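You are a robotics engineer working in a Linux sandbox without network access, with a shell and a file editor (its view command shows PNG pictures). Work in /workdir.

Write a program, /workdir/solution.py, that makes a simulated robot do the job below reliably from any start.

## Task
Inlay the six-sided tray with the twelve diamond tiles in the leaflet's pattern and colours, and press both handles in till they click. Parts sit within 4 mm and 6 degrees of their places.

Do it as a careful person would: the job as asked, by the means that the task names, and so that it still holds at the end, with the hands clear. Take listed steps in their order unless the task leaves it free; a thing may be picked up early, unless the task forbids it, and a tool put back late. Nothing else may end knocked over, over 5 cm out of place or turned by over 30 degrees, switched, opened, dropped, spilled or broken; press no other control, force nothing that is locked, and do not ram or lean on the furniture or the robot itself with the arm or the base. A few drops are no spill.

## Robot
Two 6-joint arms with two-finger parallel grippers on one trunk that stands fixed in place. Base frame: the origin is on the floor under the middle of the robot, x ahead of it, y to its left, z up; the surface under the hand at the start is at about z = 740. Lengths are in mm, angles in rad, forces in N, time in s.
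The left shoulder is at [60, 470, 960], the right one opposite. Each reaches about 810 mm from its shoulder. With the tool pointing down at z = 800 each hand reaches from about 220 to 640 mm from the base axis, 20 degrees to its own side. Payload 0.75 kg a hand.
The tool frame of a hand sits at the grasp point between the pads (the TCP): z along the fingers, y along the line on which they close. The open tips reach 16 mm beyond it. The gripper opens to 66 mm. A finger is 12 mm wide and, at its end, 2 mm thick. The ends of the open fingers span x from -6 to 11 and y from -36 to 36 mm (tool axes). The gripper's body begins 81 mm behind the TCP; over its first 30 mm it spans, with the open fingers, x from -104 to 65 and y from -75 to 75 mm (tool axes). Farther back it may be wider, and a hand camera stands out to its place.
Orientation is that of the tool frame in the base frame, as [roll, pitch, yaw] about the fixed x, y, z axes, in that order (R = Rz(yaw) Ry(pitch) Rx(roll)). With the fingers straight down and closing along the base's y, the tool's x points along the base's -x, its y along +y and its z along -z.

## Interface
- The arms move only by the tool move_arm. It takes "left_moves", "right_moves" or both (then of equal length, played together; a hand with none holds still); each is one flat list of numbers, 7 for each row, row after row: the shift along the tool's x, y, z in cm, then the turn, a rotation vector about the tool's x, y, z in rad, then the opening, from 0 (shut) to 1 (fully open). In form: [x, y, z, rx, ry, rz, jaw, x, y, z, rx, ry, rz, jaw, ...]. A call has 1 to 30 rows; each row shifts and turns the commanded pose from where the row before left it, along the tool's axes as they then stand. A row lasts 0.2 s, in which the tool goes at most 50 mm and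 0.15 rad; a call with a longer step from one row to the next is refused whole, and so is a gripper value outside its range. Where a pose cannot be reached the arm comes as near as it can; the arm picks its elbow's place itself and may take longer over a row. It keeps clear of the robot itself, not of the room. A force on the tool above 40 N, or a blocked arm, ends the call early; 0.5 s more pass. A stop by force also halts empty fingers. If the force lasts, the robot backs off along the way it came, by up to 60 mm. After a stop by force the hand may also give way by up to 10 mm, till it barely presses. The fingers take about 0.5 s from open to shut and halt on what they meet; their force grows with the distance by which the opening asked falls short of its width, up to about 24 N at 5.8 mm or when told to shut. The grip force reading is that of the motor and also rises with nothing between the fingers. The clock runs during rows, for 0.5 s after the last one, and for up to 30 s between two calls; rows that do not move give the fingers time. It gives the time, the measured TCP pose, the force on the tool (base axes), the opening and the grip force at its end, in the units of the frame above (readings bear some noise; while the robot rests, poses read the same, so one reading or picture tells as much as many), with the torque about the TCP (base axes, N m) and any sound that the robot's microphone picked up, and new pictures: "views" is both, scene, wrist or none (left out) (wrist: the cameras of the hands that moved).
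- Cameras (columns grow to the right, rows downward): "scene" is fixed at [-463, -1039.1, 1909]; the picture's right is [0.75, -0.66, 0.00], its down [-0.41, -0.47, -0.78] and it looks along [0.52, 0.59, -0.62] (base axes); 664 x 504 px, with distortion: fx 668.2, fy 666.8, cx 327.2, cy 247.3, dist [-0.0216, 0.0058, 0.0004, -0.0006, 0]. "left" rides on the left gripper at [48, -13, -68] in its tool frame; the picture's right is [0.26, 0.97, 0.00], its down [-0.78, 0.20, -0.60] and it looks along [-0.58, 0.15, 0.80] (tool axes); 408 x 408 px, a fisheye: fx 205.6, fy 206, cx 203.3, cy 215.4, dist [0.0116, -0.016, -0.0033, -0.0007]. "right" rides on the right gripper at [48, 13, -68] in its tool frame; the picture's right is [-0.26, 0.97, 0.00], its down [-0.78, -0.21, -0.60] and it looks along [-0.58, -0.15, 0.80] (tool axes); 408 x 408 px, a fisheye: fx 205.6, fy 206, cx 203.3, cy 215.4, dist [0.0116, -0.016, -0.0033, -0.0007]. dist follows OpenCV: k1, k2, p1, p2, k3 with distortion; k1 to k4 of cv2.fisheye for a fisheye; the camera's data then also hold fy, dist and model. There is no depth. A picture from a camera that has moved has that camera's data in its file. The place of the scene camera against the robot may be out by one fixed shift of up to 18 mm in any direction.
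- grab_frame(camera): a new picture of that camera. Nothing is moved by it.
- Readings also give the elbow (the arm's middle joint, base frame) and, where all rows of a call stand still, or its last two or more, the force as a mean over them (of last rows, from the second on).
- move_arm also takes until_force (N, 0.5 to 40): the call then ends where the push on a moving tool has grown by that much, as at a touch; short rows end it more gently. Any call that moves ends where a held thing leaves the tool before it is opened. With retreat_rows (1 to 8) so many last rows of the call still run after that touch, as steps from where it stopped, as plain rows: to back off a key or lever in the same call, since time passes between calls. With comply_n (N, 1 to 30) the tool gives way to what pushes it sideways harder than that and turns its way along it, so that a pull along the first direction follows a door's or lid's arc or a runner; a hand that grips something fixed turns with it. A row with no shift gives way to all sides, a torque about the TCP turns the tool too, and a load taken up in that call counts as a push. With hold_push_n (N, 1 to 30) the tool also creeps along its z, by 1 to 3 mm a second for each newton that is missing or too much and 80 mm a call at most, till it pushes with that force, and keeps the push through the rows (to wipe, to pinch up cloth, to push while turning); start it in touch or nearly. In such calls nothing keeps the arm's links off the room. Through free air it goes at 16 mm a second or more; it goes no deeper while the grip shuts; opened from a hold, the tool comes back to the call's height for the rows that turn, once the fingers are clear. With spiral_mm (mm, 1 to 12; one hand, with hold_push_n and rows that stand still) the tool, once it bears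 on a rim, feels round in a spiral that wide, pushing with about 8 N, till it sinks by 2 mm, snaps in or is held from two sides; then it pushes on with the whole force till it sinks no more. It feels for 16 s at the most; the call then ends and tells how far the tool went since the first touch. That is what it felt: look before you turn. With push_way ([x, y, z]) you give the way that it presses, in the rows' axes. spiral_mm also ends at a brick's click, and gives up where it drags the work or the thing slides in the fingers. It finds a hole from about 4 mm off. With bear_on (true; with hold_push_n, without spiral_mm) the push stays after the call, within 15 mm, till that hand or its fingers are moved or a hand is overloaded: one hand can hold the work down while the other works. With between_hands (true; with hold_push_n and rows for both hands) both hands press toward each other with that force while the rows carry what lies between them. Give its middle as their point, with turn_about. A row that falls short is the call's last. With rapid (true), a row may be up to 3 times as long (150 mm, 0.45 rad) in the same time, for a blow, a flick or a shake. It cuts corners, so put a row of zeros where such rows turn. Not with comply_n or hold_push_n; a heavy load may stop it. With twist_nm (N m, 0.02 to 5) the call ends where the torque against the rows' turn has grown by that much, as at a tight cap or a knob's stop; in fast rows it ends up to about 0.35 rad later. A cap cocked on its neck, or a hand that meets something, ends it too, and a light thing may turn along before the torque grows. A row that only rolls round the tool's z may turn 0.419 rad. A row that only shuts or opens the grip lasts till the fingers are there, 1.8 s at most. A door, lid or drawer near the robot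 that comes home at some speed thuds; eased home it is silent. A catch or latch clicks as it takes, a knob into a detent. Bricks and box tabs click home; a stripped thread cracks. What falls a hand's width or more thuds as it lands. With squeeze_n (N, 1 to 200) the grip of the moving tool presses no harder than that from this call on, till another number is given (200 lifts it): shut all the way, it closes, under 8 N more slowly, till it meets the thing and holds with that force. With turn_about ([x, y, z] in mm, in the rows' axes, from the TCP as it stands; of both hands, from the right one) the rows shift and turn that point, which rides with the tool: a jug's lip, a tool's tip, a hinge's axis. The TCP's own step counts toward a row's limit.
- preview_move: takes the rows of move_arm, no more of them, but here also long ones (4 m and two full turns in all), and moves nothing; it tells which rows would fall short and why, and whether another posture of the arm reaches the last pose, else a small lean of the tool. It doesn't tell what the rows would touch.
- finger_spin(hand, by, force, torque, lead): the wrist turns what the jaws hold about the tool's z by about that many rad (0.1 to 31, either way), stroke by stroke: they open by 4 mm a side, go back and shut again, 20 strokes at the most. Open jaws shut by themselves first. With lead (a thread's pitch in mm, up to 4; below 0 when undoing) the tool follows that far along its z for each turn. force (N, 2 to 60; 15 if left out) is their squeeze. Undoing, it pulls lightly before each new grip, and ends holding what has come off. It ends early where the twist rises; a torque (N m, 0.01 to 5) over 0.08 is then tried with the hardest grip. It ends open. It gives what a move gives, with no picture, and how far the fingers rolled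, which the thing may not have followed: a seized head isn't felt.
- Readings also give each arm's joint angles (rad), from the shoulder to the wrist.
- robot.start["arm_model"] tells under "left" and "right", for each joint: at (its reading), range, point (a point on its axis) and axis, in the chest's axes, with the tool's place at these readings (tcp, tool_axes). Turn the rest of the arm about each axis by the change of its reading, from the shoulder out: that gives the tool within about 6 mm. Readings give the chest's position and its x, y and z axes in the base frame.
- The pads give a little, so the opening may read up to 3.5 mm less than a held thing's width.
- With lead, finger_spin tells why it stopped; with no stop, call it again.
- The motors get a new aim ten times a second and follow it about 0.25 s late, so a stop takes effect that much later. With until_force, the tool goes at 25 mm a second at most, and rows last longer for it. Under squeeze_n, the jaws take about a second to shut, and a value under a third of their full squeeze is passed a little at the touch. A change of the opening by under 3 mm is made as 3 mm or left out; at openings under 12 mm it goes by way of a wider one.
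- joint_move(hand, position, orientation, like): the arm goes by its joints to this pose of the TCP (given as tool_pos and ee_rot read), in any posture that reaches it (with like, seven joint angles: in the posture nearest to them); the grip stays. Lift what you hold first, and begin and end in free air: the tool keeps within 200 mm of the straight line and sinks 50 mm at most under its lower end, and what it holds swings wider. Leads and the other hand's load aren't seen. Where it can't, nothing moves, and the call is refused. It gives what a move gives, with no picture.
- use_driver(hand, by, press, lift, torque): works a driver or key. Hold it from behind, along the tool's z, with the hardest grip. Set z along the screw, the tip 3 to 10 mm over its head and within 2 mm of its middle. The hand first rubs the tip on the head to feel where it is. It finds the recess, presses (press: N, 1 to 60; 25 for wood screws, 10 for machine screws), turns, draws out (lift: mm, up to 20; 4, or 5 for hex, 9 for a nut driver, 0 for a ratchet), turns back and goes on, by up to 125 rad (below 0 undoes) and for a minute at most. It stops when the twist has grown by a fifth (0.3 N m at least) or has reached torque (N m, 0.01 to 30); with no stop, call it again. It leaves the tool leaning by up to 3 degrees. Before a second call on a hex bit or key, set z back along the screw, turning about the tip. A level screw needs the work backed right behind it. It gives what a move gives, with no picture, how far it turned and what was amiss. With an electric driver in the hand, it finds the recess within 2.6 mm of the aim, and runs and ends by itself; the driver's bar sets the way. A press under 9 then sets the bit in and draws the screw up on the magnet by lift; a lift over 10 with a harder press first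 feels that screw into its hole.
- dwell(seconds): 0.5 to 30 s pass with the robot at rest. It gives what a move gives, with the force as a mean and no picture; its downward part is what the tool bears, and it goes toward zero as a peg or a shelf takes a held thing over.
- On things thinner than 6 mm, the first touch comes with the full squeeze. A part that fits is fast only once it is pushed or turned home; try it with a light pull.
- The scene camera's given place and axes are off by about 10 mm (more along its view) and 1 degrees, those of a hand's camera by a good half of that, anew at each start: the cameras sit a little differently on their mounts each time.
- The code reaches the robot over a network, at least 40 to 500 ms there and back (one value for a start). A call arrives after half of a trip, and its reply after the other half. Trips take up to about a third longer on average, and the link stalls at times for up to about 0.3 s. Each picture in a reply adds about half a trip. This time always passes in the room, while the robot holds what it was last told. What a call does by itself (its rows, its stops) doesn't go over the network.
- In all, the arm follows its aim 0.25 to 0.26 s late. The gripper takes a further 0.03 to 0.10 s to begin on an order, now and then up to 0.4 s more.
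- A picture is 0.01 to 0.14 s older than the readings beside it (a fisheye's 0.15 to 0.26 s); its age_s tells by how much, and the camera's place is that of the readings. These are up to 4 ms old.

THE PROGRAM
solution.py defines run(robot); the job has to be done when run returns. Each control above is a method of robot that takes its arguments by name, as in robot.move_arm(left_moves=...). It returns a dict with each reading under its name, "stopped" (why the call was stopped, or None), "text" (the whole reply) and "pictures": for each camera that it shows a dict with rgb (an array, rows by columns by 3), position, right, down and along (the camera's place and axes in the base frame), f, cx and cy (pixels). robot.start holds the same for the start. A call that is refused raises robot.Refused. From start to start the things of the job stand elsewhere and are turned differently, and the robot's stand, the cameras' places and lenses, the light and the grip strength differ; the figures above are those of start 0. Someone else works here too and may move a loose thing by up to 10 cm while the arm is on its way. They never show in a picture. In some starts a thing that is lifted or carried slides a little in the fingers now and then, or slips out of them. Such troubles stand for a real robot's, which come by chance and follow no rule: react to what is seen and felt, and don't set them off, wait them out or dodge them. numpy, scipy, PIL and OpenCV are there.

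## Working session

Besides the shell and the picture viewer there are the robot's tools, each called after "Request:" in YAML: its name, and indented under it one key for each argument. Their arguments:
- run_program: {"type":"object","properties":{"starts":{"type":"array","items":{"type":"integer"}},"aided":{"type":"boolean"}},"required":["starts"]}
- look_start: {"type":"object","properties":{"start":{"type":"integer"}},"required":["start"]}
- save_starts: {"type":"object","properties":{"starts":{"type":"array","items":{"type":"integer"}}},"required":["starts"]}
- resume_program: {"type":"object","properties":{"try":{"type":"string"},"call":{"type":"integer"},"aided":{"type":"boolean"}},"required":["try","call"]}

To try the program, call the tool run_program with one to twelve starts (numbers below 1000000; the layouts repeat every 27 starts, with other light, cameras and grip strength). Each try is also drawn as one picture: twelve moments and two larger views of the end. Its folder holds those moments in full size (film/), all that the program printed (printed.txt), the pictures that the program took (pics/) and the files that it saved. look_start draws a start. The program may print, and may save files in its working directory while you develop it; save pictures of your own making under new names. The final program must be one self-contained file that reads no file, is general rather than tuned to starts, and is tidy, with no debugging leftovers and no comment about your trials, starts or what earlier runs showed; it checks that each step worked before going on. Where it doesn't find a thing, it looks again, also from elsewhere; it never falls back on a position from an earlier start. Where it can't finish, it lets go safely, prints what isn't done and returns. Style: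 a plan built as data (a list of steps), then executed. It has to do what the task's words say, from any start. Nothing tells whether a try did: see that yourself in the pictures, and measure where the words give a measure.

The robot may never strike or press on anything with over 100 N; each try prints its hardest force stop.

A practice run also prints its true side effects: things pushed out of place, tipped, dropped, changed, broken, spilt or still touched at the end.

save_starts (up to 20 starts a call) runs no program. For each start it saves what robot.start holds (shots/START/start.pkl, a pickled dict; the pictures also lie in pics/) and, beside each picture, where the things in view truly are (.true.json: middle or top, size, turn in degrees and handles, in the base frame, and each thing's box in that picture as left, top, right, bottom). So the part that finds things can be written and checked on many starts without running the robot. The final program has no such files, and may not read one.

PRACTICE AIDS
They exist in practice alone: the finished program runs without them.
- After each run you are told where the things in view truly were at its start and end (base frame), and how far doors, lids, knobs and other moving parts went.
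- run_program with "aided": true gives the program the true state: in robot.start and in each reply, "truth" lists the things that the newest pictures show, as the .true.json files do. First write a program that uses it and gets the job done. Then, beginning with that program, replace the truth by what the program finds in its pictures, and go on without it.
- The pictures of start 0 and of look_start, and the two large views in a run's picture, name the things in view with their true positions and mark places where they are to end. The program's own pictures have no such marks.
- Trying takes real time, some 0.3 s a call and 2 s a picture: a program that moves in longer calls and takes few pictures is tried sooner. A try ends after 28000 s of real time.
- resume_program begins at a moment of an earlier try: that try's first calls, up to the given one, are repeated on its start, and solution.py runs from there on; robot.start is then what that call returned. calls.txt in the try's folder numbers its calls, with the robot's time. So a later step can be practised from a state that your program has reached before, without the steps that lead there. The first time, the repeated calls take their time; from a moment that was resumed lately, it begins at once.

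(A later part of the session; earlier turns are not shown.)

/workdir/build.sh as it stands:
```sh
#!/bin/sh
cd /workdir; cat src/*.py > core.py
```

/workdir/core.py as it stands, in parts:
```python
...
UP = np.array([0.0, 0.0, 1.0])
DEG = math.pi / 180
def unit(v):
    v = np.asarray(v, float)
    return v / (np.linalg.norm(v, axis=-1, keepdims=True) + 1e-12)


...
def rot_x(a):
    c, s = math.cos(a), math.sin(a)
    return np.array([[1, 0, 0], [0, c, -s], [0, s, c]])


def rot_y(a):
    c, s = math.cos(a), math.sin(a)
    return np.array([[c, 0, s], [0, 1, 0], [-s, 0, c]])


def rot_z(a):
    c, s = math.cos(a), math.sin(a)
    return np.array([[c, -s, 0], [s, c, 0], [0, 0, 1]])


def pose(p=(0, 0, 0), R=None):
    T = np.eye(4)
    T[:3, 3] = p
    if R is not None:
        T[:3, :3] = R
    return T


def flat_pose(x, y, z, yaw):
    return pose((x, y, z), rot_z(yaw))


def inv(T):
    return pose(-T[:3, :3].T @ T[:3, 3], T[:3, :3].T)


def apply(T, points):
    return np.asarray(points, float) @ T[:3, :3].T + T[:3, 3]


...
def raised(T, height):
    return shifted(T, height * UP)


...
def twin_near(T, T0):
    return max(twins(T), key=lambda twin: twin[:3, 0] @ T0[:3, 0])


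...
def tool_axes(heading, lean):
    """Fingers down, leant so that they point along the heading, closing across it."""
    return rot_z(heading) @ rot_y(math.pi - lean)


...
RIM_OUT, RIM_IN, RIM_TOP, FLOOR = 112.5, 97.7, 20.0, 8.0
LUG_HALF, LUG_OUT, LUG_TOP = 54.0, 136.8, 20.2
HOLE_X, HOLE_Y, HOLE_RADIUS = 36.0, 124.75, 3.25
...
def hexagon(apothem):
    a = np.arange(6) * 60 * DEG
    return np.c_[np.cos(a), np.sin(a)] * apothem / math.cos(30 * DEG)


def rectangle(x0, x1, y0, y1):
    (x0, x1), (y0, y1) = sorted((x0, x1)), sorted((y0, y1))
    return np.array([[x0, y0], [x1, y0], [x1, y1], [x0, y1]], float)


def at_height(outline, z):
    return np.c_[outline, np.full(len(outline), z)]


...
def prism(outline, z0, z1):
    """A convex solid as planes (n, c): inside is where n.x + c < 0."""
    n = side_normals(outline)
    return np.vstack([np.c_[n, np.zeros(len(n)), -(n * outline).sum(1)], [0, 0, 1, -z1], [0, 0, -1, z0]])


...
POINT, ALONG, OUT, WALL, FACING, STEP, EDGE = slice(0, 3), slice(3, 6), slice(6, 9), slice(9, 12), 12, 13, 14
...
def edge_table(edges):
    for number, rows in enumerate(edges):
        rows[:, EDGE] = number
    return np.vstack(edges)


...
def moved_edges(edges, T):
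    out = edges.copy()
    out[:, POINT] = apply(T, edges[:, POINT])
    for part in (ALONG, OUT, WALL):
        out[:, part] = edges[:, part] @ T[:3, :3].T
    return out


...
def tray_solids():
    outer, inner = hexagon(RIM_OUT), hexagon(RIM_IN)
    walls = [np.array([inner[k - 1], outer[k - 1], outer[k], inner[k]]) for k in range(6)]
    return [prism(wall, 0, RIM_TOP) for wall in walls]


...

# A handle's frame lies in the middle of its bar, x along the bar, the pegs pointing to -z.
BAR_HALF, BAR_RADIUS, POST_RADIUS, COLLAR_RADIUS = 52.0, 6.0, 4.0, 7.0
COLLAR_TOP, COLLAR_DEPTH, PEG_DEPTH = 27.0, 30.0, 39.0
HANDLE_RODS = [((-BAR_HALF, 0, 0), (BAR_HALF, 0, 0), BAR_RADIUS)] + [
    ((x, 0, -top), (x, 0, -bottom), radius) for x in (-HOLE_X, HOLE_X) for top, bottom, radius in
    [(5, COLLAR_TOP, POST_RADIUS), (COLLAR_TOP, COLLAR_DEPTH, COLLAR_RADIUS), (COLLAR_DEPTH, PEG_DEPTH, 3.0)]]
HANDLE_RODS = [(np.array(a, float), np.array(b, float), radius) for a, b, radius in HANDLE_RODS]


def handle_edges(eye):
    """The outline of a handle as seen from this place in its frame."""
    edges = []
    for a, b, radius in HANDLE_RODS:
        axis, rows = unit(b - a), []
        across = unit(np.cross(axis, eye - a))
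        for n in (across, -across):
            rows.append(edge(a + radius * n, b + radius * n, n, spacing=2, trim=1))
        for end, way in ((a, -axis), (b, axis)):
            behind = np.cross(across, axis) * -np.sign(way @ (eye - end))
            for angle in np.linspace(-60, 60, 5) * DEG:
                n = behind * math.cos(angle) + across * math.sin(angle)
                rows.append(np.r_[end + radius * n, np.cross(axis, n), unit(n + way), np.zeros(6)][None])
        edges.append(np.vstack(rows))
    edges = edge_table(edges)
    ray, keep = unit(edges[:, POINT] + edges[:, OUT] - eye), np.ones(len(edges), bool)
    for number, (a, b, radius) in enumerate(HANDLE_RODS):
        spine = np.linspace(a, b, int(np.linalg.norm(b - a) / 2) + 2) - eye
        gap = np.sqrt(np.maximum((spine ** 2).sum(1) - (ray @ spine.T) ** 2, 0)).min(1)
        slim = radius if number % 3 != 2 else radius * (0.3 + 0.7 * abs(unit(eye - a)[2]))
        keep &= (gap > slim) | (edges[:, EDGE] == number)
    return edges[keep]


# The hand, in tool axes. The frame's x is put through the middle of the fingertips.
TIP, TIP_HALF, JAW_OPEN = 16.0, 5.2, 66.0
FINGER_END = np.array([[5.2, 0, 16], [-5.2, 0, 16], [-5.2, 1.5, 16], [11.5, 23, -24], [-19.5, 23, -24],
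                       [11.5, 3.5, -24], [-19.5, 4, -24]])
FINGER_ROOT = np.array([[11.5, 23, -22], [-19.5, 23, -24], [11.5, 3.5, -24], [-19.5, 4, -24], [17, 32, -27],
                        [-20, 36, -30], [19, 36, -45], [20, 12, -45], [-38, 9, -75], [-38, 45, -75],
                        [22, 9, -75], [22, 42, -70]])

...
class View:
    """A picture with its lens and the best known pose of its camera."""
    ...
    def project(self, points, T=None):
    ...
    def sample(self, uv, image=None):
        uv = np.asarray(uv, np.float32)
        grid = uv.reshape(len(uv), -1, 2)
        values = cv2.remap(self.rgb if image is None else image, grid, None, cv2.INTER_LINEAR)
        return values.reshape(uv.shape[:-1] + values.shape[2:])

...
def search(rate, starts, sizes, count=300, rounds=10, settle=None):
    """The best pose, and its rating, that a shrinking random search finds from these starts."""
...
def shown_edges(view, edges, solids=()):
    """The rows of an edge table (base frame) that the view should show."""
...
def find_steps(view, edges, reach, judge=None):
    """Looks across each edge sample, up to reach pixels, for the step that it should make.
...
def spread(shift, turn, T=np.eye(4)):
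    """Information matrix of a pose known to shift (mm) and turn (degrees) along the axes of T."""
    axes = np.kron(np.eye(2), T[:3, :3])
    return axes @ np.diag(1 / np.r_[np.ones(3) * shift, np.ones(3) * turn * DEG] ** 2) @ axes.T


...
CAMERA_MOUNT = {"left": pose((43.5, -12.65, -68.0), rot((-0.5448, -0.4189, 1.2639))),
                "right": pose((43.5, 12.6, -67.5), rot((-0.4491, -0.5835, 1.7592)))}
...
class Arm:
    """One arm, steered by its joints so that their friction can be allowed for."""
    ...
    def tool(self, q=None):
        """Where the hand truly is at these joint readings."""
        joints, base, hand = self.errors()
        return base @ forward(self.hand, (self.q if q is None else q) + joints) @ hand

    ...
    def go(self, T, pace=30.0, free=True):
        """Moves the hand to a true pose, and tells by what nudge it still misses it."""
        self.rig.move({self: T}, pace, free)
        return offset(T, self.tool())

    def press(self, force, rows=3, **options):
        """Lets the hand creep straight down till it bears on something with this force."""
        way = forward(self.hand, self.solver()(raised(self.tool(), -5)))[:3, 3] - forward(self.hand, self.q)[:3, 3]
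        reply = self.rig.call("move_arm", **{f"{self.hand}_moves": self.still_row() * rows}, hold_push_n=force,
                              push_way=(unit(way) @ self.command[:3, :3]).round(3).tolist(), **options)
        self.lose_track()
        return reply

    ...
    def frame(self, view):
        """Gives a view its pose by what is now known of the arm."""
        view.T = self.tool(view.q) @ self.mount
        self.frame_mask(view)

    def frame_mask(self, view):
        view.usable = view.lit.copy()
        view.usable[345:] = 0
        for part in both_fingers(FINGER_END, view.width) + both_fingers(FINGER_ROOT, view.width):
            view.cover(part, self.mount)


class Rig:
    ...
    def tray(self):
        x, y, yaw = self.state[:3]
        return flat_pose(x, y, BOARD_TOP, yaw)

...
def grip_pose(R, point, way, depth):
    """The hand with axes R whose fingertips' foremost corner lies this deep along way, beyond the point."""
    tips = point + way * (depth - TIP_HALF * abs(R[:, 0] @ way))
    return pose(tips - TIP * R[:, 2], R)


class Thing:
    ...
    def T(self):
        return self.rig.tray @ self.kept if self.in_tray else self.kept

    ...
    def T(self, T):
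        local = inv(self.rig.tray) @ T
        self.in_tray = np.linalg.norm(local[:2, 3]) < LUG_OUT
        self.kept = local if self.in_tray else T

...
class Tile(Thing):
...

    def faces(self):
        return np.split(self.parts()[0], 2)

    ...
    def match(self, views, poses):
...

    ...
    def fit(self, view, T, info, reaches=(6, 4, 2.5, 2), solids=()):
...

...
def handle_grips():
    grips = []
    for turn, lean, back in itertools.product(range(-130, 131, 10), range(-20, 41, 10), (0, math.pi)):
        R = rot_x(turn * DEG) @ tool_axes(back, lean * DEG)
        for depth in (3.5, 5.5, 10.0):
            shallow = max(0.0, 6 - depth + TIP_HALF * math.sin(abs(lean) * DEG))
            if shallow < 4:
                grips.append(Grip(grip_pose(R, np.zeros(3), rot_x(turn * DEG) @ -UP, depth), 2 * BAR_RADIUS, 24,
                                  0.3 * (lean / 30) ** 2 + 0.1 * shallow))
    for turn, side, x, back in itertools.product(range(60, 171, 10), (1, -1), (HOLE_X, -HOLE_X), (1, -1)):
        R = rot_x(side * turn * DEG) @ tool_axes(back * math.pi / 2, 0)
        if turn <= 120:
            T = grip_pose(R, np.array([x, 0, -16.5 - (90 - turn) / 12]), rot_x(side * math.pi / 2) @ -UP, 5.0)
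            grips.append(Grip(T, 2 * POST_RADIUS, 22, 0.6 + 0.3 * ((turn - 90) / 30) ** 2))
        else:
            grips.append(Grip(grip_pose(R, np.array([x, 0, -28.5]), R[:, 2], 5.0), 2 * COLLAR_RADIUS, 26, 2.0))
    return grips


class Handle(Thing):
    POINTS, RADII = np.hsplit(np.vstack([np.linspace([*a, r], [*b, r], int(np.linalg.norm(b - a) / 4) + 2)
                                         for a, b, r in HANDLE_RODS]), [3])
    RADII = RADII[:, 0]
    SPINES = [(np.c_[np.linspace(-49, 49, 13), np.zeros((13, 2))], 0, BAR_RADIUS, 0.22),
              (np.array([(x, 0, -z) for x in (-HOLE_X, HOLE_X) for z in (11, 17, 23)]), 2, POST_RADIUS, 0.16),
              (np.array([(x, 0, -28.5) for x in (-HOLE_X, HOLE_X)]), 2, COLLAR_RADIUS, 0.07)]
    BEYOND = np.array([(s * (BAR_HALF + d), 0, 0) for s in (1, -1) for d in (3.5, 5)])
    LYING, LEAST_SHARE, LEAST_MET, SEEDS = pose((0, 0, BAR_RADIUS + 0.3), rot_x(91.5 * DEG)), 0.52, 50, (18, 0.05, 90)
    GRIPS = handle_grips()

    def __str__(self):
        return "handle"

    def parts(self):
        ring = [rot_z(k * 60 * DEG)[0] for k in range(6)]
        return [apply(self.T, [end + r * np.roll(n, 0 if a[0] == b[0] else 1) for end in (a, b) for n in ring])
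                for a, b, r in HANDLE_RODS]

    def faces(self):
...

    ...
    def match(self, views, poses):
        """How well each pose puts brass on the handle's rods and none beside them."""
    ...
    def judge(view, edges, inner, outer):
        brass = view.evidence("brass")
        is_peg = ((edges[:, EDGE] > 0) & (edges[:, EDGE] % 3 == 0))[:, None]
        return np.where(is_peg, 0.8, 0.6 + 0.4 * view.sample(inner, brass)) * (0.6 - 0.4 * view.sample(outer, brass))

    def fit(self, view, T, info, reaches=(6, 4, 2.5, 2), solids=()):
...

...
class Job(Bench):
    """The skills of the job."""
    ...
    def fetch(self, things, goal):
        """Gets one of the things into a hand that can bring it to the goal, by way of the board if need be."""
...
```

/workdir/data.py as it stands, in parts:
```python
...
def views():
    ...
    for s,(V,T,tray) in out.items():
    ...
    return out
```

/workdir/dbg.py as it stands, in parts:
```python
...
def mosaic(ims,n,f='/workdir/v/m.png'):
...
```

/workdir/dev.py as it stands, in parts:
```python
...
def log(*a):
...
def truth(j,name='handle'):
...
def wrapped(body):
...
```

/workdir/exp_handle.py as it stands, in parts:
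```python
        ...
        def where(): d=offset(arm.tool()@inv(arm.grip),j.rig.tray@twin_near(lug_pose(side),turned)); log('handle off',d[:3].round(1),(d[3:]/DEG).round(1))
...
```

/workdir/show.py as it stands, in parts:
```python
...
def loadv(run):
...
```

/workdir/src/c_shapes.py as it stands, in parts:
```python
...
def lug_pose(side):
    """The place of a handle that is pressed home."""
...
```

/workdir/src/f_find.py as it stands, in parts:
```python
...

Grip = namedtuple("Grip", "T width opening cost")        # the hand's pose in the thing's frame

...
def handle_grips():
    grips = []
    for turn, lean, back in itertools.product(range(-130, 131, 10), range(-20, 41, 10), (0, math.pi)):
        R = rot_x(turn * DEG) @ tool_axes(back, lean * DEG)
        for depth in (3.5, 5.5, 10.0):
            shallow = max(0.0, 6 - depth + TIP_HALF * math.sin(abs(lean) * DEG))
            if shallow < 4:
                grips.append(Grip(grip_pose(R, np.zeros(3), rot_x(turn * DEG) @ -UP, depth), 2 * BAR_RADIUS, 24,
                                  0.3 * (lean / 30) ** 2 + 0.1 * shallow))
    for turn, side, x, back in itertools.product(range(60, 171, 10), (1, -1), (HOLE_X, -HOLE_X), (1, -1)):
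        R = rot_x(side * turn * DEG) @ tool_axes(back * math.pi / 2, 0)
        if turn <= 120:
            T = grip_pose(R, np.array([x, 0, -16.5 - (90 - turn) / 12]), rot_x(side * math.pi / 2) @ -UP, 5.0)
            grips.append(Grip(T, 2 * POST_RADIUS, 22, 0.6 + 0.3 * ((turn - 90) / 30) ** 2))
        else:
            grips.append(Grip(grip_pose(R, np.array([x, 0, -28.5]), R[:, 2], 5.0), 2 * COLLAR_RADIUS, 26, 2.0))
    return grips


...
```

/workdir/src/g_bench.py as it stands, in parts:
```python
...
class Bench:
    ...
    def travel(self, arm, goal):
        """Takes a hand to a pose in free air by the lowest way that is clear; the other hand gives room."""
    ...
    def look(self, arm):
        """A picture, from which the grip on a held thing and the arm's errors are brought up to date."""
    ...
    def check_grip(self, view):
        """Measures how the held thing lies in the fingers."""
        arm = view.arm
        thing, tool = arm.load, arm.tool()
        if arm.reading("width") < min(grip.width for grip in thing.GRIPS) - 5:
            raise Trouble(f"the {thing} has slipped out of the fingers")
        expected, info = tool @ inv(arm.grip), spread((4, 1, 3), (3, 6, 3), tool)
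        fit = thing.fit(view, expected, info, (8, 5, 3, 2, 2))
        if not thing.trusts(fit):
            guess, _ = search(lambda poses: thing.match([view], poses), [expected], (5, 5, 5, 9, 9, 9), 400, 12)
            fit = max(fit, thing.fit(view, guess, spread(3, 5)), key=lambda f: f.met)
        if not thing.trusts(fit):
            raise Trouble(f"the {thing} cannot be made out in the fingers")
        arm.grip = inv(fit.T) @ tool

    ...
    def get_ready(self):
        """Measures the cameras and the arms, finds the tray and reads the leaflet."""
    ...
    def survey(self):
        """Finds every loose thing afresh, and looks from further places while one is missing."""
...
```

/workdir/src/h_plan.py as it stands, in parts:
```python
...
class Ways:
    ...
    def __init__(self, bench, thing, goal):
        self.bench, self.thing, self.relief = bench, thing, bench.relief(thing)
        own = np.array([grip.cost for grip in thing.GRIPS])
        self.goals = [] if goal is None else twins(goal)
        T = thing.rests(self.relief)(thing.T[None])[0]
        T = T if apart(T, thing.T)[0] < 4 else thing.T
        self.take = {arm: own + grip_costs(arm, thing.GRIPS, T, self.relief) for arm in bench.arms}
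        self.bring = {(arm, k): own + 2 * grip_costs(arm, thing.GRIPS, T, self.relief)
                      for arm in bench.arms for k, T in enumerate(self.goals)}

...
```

View /workdir/v/m.png

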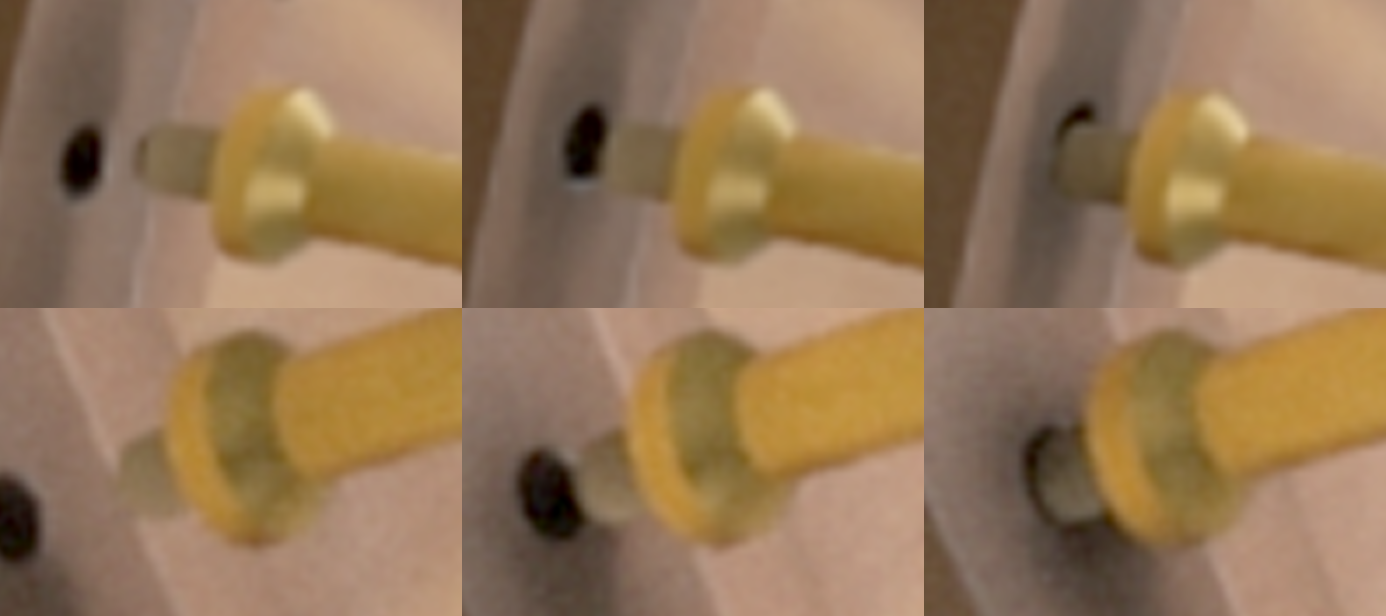

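```bash
cd /workdir && python show.py 020 45,46 1.6 nodots
```

```text
(no output)
```

View /workdir/v/m.png

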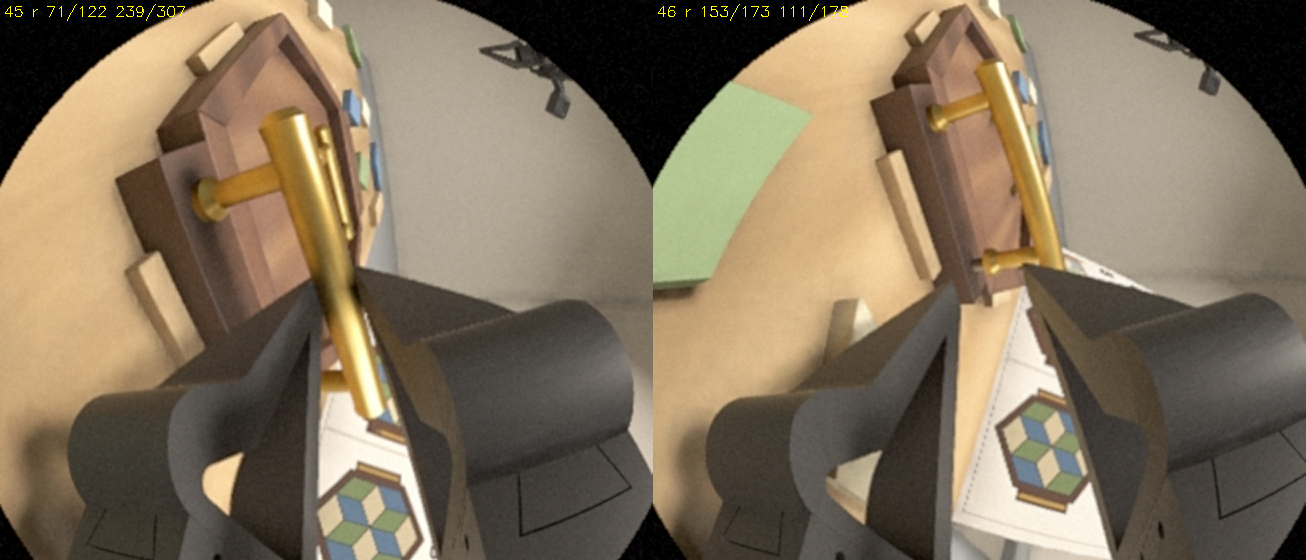

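```bash
cd /workdir && cat > rv.py <<'E'
"""rebuild Views from views.pkl"""
from show import *
from core import *
import types
def mkview(v):
    w=View.__new__(View); w.rgb=v['rgb'].astype(np.float32); w.T=v['T'].copy(); w.focal=v['focal']; w.centre=v['centre']; w.dist=v['dist']; w.fisheye=True
    rows,cols=np.indices(w.rgb.shape[:2]); w.lit=(np.hypot(cols-w.centre[0],rows-w.centre[1])<214).astype(np.float32); w.maps={}
    w.arm=types.SimpleNamespace(tint=v['tint'],mount=v['mount'],hand=v['hand']); w.width=v['width']; w.q=v['q']; w.n=v['n']; w.tool=w.T@inv(v['mount']); w.usable=None
    Arm.frame_mask(w.arm,w); return w
E
cat > t13.py <<'E'
from rv import *
from dbg import draw
V=loadv('020'); rig=types.SimpleNamespace(tray=flat_pose(490,76,755,0))
h=Handle(rig,'brass',np.eye(4)); ims=[]
for n,T0 in ((30,flat_pose(490,201,821,0)),(43,flat_pose(491,-48,815,0))):
    w=mkview(V[n]); T,_=search(lambda p:h.match([w],p),[T0],(2,2,2,2,2,2),300,8); f=h.fit(w,T,spread(3,3),(5,3,2,2)); T=f.T
    # unwrap: plane through the handle's mid-plane
    xs=np.arange(-5,60,.1); zs=np.arange(10,-45,-.1); eye=apply(inv(T),w.T[:3,3]); s=np.sign(eye[0]); print(eye)
    X,Z=np.meshgrid(xs*s,zs); im=w.sample(w.project(apply(T,np.stack([X,0*X,Z],-1))))
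    im=np.ascontiguousarray((255*(im[...,::-1]/255)**.65).astype(np.uint8))
    e=handle_edges(eye); P=e[:,:3]; t=-eye[1]/(P[:,1]-eye[1]); Q=eye+(P-eye)*t[:,None]
    for q in Q: cv2.circle(im,(int((q[0]*s+5)*10),int((10-q[2])*10)),2,(0,0,255),-1)
    ims.append(im)
mosaic(ims,2)
E
python t13.py
```

```text
[ 25.23 100.91  24.2 ]
[-47.69 -72.92  30.46]
```

View /workdir/v/m.png

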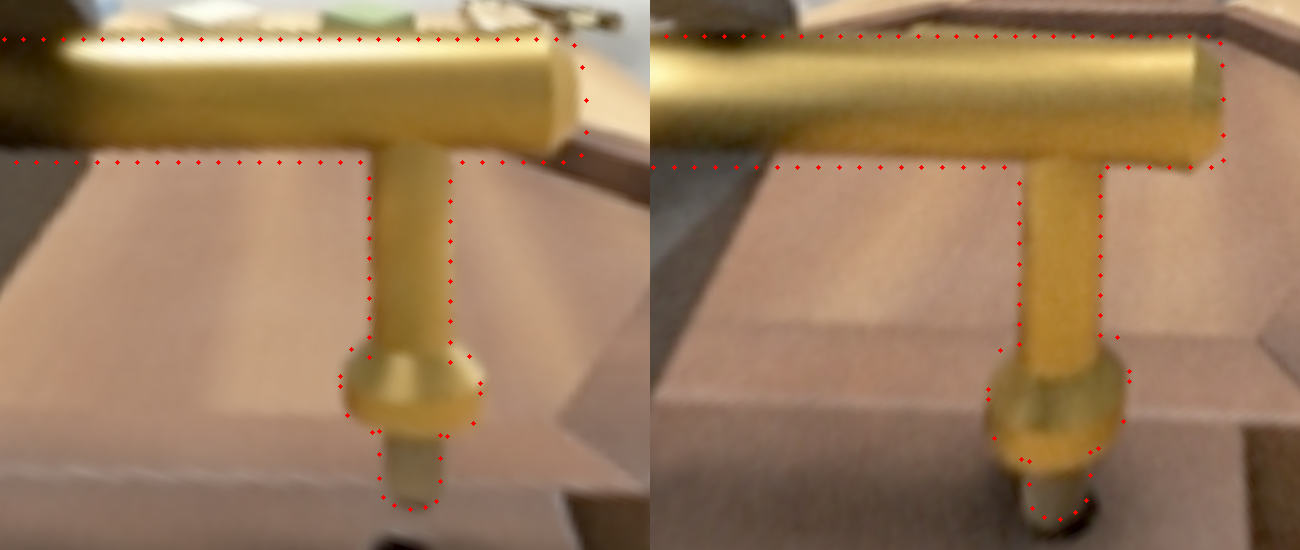

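```bash
cd /workdir && cat > t13.py <<'E'
from rv import *
from dbg import draw
V=loadv('020'); rig=types.SimpleNamespace(tray=flat_pose(490,76,755,0))
h=Handle(rig,'brass',np.eye(4)); ims=[]
for n,p,yaw,roll in ((26,(616.7,310.7,761),2.7,90),(35,(641.2,-308.8,761),50.3,90),(38,(353,-44.6,768),178.6,72),(46,(485.2,-50.3,810),174.5,0)):
    w=mkview(V[n]); S=[pose(p,rot_z(yaw*DEG)@rot_x(s*roll*DEG)) for s in (1,-1)]
    T,_=search(lambda p:h.match([w],p),S,(3,3,3,3,3,3),400,9); f=h.fit(w,T,spread(3,3),(5,3,2,2)); T=f.T
    sc=6; xs=np.arange(-58,58,1/sc); zs=np.arange(10,-45,-1/sc); eye=apply(inv(T),w.T[:3,3]); print(eye,f.met,f.sought)
    X,Z=np.meshgrid(xs,zs); im=w.sample(w.project(apply(T,np.stack([X,0*X,Z],-1))))
    im=np.ascontiguousarray((255*(im[...,::-1]/255)**.8).astype(np.uint8))
    e=handle_edges(eye); P=e[:,:3]; t=-eye[1]/(P[:,1]-eye[1]); Q=eye+(P-eye)*t[:,None]
    for q in Q: cv2.circle(im,(int((q[0]+58)*sc),int((10-q[2])*sc)),1,(0,0,255),-1)
    ims.append(im)
mosaic(ims,2)
E
python t13.py
```

```text
[ 26.22 156.3   63.7 ] 161 188
[-42.36 151.61 -29.58] 128 205
[ 44.51 144.41  50.12] 144 188
[ 27.67 136.58  28.19] 100 177
```

View /workdir/v/m.png

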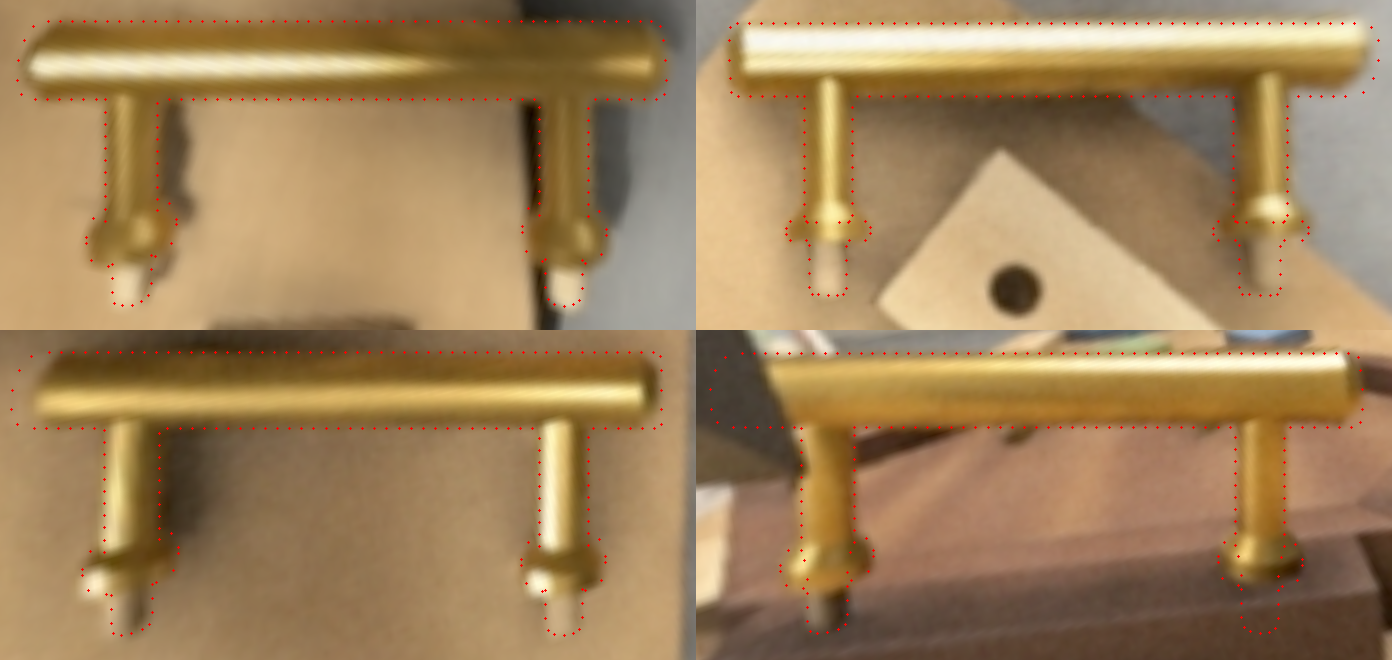

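```bash
cd /workdir && python - <<'E'
s=open('src/c_shapes.py').read()
a=s.index("# A handle's frame lies"); b=s.index("# The hand, in tool axes")
s=s[:a]+'''# A handle's frame lies in the middle of its bar, x along the bar, the pegs pointing to -z.
BAR_HALF, BAR_RADIUS, POST_RADIUS, COLLAR_RADIUS, PEG_RADIUS = 52.0, 5.6, 4.0, 7.0, 3.0
COLLAR_TOP, COLLAR_DEPTH, PEG_DEPTH = 24.5, 30.0, 39.0


def turned_part(origin, axis, profile):
    """Rings of points on a convex turned part; the profile lists distances along the axis, and radii."""
    a = np.arange(24) * 15 * DEG
    ring = np.outer(np.cos(a), [0, 1, 0]) + np.outer(np.sin(a), np.cross(axis, [0, 1, 0]))
    return np.vstack([np.add(origin, np.multiply(axis, distance)) + radius * ring for distance, radius in profile])


def handle_parts():
    """The bar, then the posts, the collars and the pegs."""
    half = [(BAR_HALF, BAR_RADIUS - 1.5), (BAR_HALF - 1.5, BAR_RADIUS)]
    legs = [[(0, POST_RADIUS), (COLLAR_TOP, POST_RADIUS)],
            [(COLLAR_TOP, POST_RADIUS), (COLLAR_DEPTH - 2, COLLAR_RADIUS), (COLLAR_DEPTH, COLLAR_RADIUS)],
            [(COLLAR_DEPTH, PEG_RADIUS), (PEG_DEPTH - 1, PEG_RADIUS), (PEG_DEPTH, PEG_RADIUS - 0.8)]]
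    return [turned_part((0, 0, 0), (1, 0, 0), half + [(-x, radius) for x, radius in half])] + [
        turned_part((x, 0, 0), -UP, profile) for profile in legs for x in (-HOLE_X, HOLE_X)]


HANDLE_PARTS, FIRST_PEG = handle_parts(), 5
PEG_TIPS = np.array([[-HOLE_X, 0, -PEG_DEPTH], [HOLE_X, 0, -PEG_DEPTH]])


def handle_edges(eye):
    """The outline of a handle as seen from this place in its frame."""
    ahead = unit(-15 * UP - eye)
    across = np.linalg.svd(ahead[None])[2][1:].T

    def flattened(points):
        return (points - eye) @ across * (np.linalg.norm(eye) / np.maximum((points - eye) @ ahead, 5))[:, None]
    edges, outlines = [], []
    for number, part in enumerate(HANDLE_PARTS):
        corners = part[cv2.convexHull(flattened(part).astype(np.float32), returnPoints=False)[:, 0]]
        sides = np.roll(corners, -1, 0) - corners
        ends = np.cumsum(np.linalg.norm(sides, axis=1))
        at = np.arange(0.5, ends[-1], 1.5 if number else 2.5)
        k = np.searchsorted(ends, at)
        points = corners[k] + sides[k] - unit(sides[k]) * (ends[k] - at)[:, None]
        out = unit(np.cross(sides[k], points - eye))
        out *= np.sign(((points - part.mean(0)) * out).sum(1))[:, None]
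        edges.append(np.c_[points, unit(sides[k]), out, np.zeros((len(k), 6))])
        outlines.append(prism(flattened(corners), -9, 9))
    edges = edge_table(edges)
    beyond = np.c_[flattened(edges[:, POINT] + edges[:, OUT]), np.tile([0, 1], (len(edges), 1))]
    return edges[np.all([((beyond @ outline.T).max(1) > 0.5) | (edges[:, EDGE] == number)
                         for number, outline in enumerate(outlines)], 0)]


'''+s[b:]
s=s.replace('''    return [prism(wall, 0, RIM_TOP) for wall in walls]''','''    lugs = [rectangle(-LUG_HALF, LUG_HALF, s * RIM_OUT, s * LUG_OUT) for s in (1, -1)]
    return [prism(wall, 0, RIM_TOP) for wall in walls + lugs]''')
open('src/c_shapes.py','w').write(s)
s=open('src/f_find.py').read()
a=s.index("    POINTS, RADII = np.hsplit("); b=s.index("    SPINES =")
s=s[:a]+'''    BALLS = np.array([(x, 0, 0, BAR_RADIUS + 0.4) for x in np.linspace(-46, 46, 24)] + [
        (x, 0, -z, radius) for x in (-HOLE_X, HOLE_X) for z, radius in
        [(z, POST_RADIUS) for z in range(6, 25, 4)] + [(28, COLLAR_RADIUS), (33, PEG_RADIUS), (36, PEG_RADIUS)]])
    POINTS, RADII = BALLS[:, :3], BALLS[:, 3]
'''+s[b:]
a=s.index("        ring = [rot_z(k * 60 * DEG)[0] for k in range(6)]\n        return [apply(self.T, [end"); b=s.index("    def faces(self):\n        return [at_height(hexagon(r")
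s=s[:a]+"        return [apply(self.T, part[::3]) for part in HANDLE_PARTS]\n\n"+s[b:]
s=s.replace("is_peg = ((edges[:, EDGE] > 0) & (edges[:, EDGE] % 3 == 0))[:, None]","is_peg = edges[:, EDGE, None] >= FIRST_PEG")
s=s.replace("2 * BAR_RADIUS, 24,","12.0, 24,").replace("pose((0, 0, BAR_RADIUS + 0.3), rot_x(91.5 * DEG))","pose((0, 0, 6.2), rot_x(91.5 * DEG))")
open('src/f_find.py','w').write(s)
E
./build.sh; cat > t14.py <<'E'
from rv import *
import core,time
V=loadv('020'); rig=types.SimpleNamespace(tray=flat_pose(490,76,755,0))
h=Handle(rig,'brass',np.eye(4)); ims=[]; R=[]
C=[(26,(616.7,310.7,761),2.7,90),(27,(616.7,310.7,761),2.7,90),(35,(641.2,-308.8,761),50.3,90),(36,(641.2,-308.8,761),50.3,90),(38,(353,-44.6,768),178.6,72),(39,(353,-45,764),178.6,72),(29,(490,201,829),0,0),(30,(490,201,821),0,0),(41,(491,-48,828),0,0),(42,(491,-48,820),0,0)]
for n,p,yaw,roll in C:
    w=mkview(V[n]); S=[pose(p,rot_z(yaw*DEG)@rot_x(s*roll*DEG)) for s in (1,-1)]
    T,_=search(lambda p:h.match([w],p),S,(3,3,3,3,3,3),400,9); t=time.time(); f=h.fit(w,T,spread(3,3),(5,3,2,2,2)); T=f.T; t=time.time()-t
    eye=apply(inv(T),w.T[:3,3]); e=shown_edges(w,moved_edges(handle_edges(eye),T)); uv,nrm,wt=find_steps(w,e,3,h.judge)
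    px=((w.project(e[:,:3]+e[:,6:9])-w.project(e[:,:3]))*nrm).sum(1); r=((uv-w.project(e[:,:3]))*nrm).sum(1)/px
    L=moved_edges(e,inv(T)); R.append(np.c_[L,r,wt,np.full(len(r),n)]); print(n,f.met,f.sought,f'{t:.2f}',eye.round(0))
    if n in(27,36,30,42):
        sc=6; xs=np.arange(-58,58,1/sc); zs=np.arange(10,-45,-1/sc)
        X,Z=np.meshgrid(xs,zs); im=w.sample(w.project(apply(T,np.stack([X,0*X,Z],-1))))
        im=np.ascontiguousarray((255*(im[...,::-1]/255)**.8).astype(np.uint8))
        for P,col in ((L[:,:3],(0,0,255)),((L[:,:3]+L[:,6:9]*r[:,None])[wt>.2],(255,0,0))):
            t=-eye[1]/(P[:,1]-eye[1]); Q=eye+(P-eye)*t[:,None]
            for q in Q: cv2.circle(im,(int((q[0]+58)*sc),int((10-q[2])*sc)),1,col,-1)
        ims.append(im)
mosaic(ims,2); R=np.vstack(R); R=R[R[:,16]>.2]; k=R[:,14]; o=R[:,6:9]
for name,m in dict(bar_top=(k==0)&(o[:,2]>.5)&(abs(o[:,0])<.2),bar_bot=(k==0)&(o[:,2]<-.5)&(abs(o[:,0])<.2),bar_end=(k==0)&(abs(o[:,0])>.85),bar_ch=(k==0)&(abs(o[:,0])<.85)&(abs(o[:,0])>.3),post=(k>0)&(k<3),post_out=(k>0)&(k<3)&(o[:,0]*R[:,0]>0),post_in=(k>0)&(k<3)&(o[:,0]*R[:,0]<0),col_side=(k>2)&(k<5)&(abs(o[:,2])<.3),col_top=(k>2)&(k<5)&(o[:,2]>.3),col_bot=(k>2)&(k<5)&(o[:,2]<-.3),peg=(k>4)&(abs(o[:,2])<.3),tip=(k>4)&(o[:,2]<-.5)).items():
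    print(name,m.sum(),np.percentile(R[m,15],[25,50,75]).round(2),'near only',np.median(R[m&np.isin(R[:,17],(29,30,41,42)),15]).round(2))
E
python t14.py
```

```text
26 191 209 0.02 [ 31. 154.  63.]
27 93 151 0.02 [ 23. 108.  30.]
35 167 206 0.02 [-41. 152. -30.]
36 127 159 0.02 [-42. 103.  -6.]
38 140 206 0.02 [ 57. 137.  48.]
39 102 164 0.02 [48. 90. 46.]
29 100 120 0.02 [28. 99. 25.]
30 95 122 0.01 [32. 96. 30.]
41 67 137 0.01 [-50. -74.  21.]
42 90 130 0.02 [-51. -75.  24.]
bar_top 346 [-0.08  0.01  0.13] near only -0.02
bar_bot 236 [-0.08  0.09  0.34] near only 0.02
bar_end 40 [-0.47 -0.3  -0.02] near only -0.38
bar_ch 64 [-1.1  -0.46 -0.02] near only -0.08
post 338 [-0.2   0.06  0.25] near only -0.0
post_out 178 [-0.3   0.04  0.3 ] near only -0.05
post_in 160 [-0.1   0.07  0.23] near only 0.02
col_side 66 [-0.37 -0.16 -0.03] near only -0.14
col_top 105 [-0.07  0.17  0.44] near only 0.1
col_bot 96 [-0.21  0.01  0.18] near only -0.0
peg 77 [-0.79 -0.17  0.03] near only -0.1
tip 64 [-0.3  -0.01  0.23] near only 0.23
```

View /workdir/v/m.png

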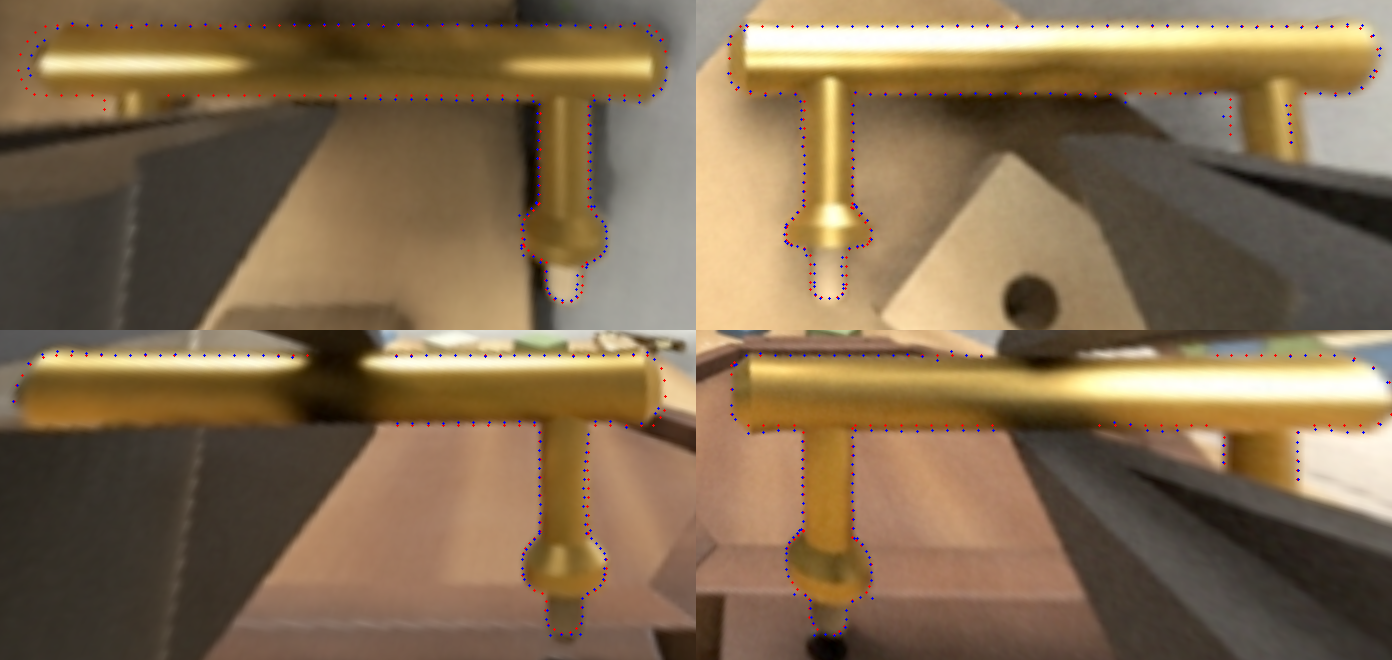

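```bash
cd /workdir && cat >> t14.py <<'E'
for lo in range(0,52,6):
    m=(k==0)&(abs(o[:,0])<.2)&(abs(R[:,0])>=lo)&(abs(R[:,0])<lo+6); print(lo,m.sum(),((np.median(R[m&(o[:,2]>0),15])+np.median(R[m&(o[:,2]<0),15]))/2+5.6).round(2),end=' | ')
E
python t14.py | tail -1; python - <<'E'
from core import *
# which bar grips let the camera see both collars and peg tips?
def seen(G,hand):
    v=View.__new__(View); v.focal=np.array([205.6,206]); v.centre=np.array([203.3,215.4]); v.dist=np.array([0.0116,-0.016,-0.0033,-0.0007]); v.fisheye=True
    rows,cols=np.indices((408,408)); v.lit=(np.hypot(cols-203,rows-215)<214).astype(np.float32); v.width=12; v.T=G@CAMERA_MOUNT[hand]
    import types; Arm.frame_mask(types.SimpleNamespace(mount=CAMERA_MOUNT[hand]),v)
    e=shown_edges(v,handle_edges(v.T[:3,3])); n=np.bincount(e[:,14].astype(int),minlength=7); return '/'.join(f'{n[1+i]+n[3+i]:2d}+{n[5+i]:<2d}' for i in (0,1))
for off in (0,12,18,22):
  for lean in (-15,0,15):
    o=[]
    for turn in (-70,-50,-30,30,50,70):
        R=rot_x(turn*DEG)@tool_axes(0,lean*DEG); G=grip_pose(R,np.array([off,0,0]),rot_x(turn*DEG)@-UP,5)
        o.append(seen(G,'left'))
    print(off,f'{lean:3d}','  '.join(o))
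E
```

```text
0 51 5.71 | 6 73 5.67 | 12 75 5.65 | 18 78 5.66 | 24 77 5.6 | 30 52 5.61 | 36 54 5.63 | 42 78 5.73 | 48 44 5.62 | 0 -15 47+9 /12+0   39+4 /14+0   21+0 /14+0   37+3 / 1+0   44+8 / 0+0   48+12/ 1+0 
0   0 44+10/12+0   39+2 /13+0   20+0 /12+0   37+2 / 0+0   42+8 / 0+0   47+12/ 0+0 
0  15 44+9 /11+0   39+4 /10+0   21+0 /11+0   41+4 / 0+0   43+9 / 0+0   47+12/ 0+0 
12 -15 47+9 / 5+0   37+4 / 7+0   24+0 / 7+0   37+3 / 0+0   44+9 / 0+0   48+13/ 0+0 
12   0 44+9 / 6+0   39+2 / 5+0   20+0 / 8+0   38+2 / 0+0   44+9 / 0+0   47+12/ 0+0 
12  15 43+6 / 5+0   39+3 / 5+0   18+0 / 5+0   39+3 / 2+9   44+8 / 3+9   49+12/ 0+4 
18 -15 44+10/ 3+0   37+4 / 4+0   24+0 / 6+0   35+4 / 0+0   45+9 / 1+0   47+12/ 0+0 
18   0 44+9 / 3+0   39+2 / 4+0   20+0 / 5+0   38+2 / 0+1   43+8 / 0+6   47+12/ 0+2 
18  15 45+6 / 3+0   37+1 / 6+6   18+0 / 3+7   39+2 / 9+9   44+8 /10+12  48+12/ 8+10
22 -15 45+10/ 2+0   39+4 / 2+0   25+0 / 4+0   35+4 / 0+0   44+9 / 0+0   47+12/ 2+4 
22   0 45+9 / 2+0   38+3 / 3+0   21+0 / 3+0   37+2 / 4+5   44+8 / 6+9   48+12/ 8+8 
22  15 44+6 / 6+5   38+0 / 9+9   18+0 / 5+5   38+2 /15+9   42+6 /15+10  47+12/10+13
```

```bash
cd /workdir && python - <<'E'
s=open('src/c_shapes.py').read()
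s=s.replace("52.0, 5.6, 4.0, 7.0, 3.0","51.7, 5.65, 4.0, 6.9, 2.9").replace("24.5, 30.0, 39.0","24.3, 30.0, 39.1")
open('src/c_shapes.py','w').write(s)
s=open('src/f_find.py').read()
s=s.replace('''Grip = namedtuple("Grip", "T width opening cost")        # the hand's pose in the thing's frame''','''# The hand's pose in the thing's frame, the jaws' widths shut and open, a cost, and whether it serves to fit the thing.
Grip = namedtuple("Grip", "T width opening cost fitting", defaults=[True])''')
s=s.replace("0.3 * (lean / 30) ** 2 + 0.1 * shallow))","0.3 * (lean / 30) ** 2 + 0.1 * shallow, abs(turn) >= 40))")
s=s.replace("0.3 * ((turn - 90) / 30) ** 2))","0.3 * ((turn - 90) / 30) ** 2, False))").replace("2 * COLLAR_RADIUS, 26, 2.0))","2 * COLLAR_RADIUS, 26, 2.0, False))")
open('src/f_find.py','w').write(s)
s=open('src/h_plan.py').read()
s=s.replace('''        self.bring = {(arm, k): own + 2''','''        own = np.where([grip.fitting for grip in thing.GRIPS], own, np.inf)
        self.bring = {(arm, k): own + 2''')
open('src/h_plan.py','w').write(s)
s=open('src/g_bench.py').read()
s=s.replace('''        expected, info = tool @ inv(arm.grip), spread((4, 1, 3), (3, 6, 3), tool)
''','''        expected, info = tool @ inv(arm.grip), spread((4, 1, 3), (6, 6, 3), tool)
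''')
open('src/g_bench.py','w').write(s)
E
./build.sh; cat > solution.py <<'E'
import sys; sys.path.insert(0,'/workdir')
from dev import *
def body(robot):
    j=Job(robot); j.get_ready(); j.survey(); rng=np.random.default_rng(0)
    for side in (-1,):
        hs=[t for t in j.things if isinstance(t,Handle) and t.home is None]
        carry=j.fetch(hs,raised(j.rig.tray@lug_pose(side),10)); arm,h=carry.arm,carry.thing
        seat=twin_near(lug_pose(side),inv(j.rig.tray)@carry.goal)
        s=np.sign(carry.grip.T[0,0]); tip=np.array([s*HOLE_X,0,-PEG_DEPTH]); hole=apply(seat,[s*HOLE_X,0,-COLLAR_DEPTH])
        def aim(d): return j.rig.tray@pose(hole+d,seat[:3,:3]@rot_y(s*6*DEG))@pose(-tip)@arm.grip
        def off(): return apply(inv(j.rig.tray)@arm.tool()@inv(arm.grip),tip)-hole
        j.travel(arm,raised(carry.goal@carry.grip.T,35))
        for height in (16,8):
            j.look(arm); arm.go(aim([0,0,height]),10)
        for k in range(26):
            d=np.r_[rng.uniform(-1.3,1.3,2),0]
            arm.go(aim(d+[0,0,9]),10); v=j.look(arm); arm.go(aim(d+[0,0,5.5]),5); arm.go(aim(d+[0,0,2.5]),5)
            a=off(); arm.press(2); b=off(); v=arm.look()
            T=arm.tool()@inv(arm.grip); r=apply(T,tip)-T[:3,3]; row=np.array([0,0,1,r[1],-r[0],0])
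            f=h.fit(v,raised(T,-b[2]),spread((4,1,3),(6,6,3),arm.tool())+np.outer(row,row)/0.1**2,(5,3,2,2))
            c=apply(inv(j.rig.tray)@f.T,tip)-hole
            log('PECK',k,v.n,'hover',a.round(1),'pressed',b.round(1),'contactfit',c.round(1),f.met,f.sought,'IN' if b[2]<-2.5 else '')
            if k%9==0: truth(j)
run=wrapped(body)
E
```

```text
(no output)
```

Request:
run_program:
  starts: [20]
  aided: true

```text
start 20: the program ran to its end; ended at 415 s after 228 calls; force stops 0; side effects: inlay handle1 is still touched; picture: runs/021_start20/film.png
truly, at the start (base frame, mm): cream diamond tile middle [350.0, 257.0, 761.0], turned -86.0 degrees; cream diamond tile middle [560.0, -173.0, 761.0], turned -90.0 degrees; cream diamond tile middle [448.0, 377.0, 761.0], turned -88.0 degrees; cream diamond tile middle [448.0, -327.0, 761.0], turned -93.0 degrees; green diamond tile middle [438.0, -207.0, 761.0], turned -95.0 degrees; green diamond tile middle [522.0, 421.0, 761.0], turned 94.0 degrees; green diamond tile middle [576.0, -400.0, 761.0], turned 3.0 degrees; green diamond tile middle [339.0, 380.0, 761.0], turned 7.0 degrees; blue diamond tile middle [633.0, 446.0, 761.0], turned 18.0 degrees; blue diamond tile middle [350.0, -207.0, 761.0], turned -93.0 degrees; blue diamond tile middle [438.0, 257.0, 761.0], turned -86.0 degrees; blue diamond tile middle [333.0, -364.0, 761.0], turned -100.0 degrees; brass handle middle [715.0, 317.0, 747.0], turned -10.0 degrees; brass handle middle [610.0, -305.0, 781.0], turned 0.0 degrees; six-sided tray middle [495.0, 25.0, 765.0], turned -90.0 degrees; inlay carrying board middle [475.0, 25.0, 753.0], turned -90.0 degrees
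truly, at the end (base frame, mm): cream diamond tile middle [350.0, 257.0, 761.0], turned -86.0 degrees; cream diamond tile middle [560.0, -173.0, 761.0], turned -90.0 degrees; cream diamond tile middle [448.0, 377.0, 761.0], turned -88.0 degrees; cream diamond tile middle [448.0, -327.0, 761.0], turned -93.0 degrees; green diamond tile middle [438.0, -207.0, 761.0], turned -95.0 degrees; green diamond tile middle [522.0, 421.0, 761.0], turned 94.0 degrees; green diamond tile middle [576.0, -400.0, 761.0], turned 3.0 degrees; green diamond tile middle [339.0, 380.0, 761.0], turned 7.0 degrees; blue diamond tile middle [633.0, 446.0, 761.0], turned 18.0 degrees; blue diamond tile middle [350.0, -207.0, 761.0], turned -93.0 degrees; blue diamond tile middle [438.0, 257.0, 761.0], turned -86.0 degrees; blue diamond tile middle [333.0, -364.0, 761.0], turned -100.0 degrees; brass handle middle [715.0, 317.0, 747.0], turned -10.0 degrees; brass handle middle [501.0, -98.0, 801.0], turned 92.0 degrees; six-sided tray middle [495.0, 26.0, 765.0], turned -90.0 degrees; inlay carrying board middle [475.0, 25.0, 753.0], turned -90.0 degrees
```

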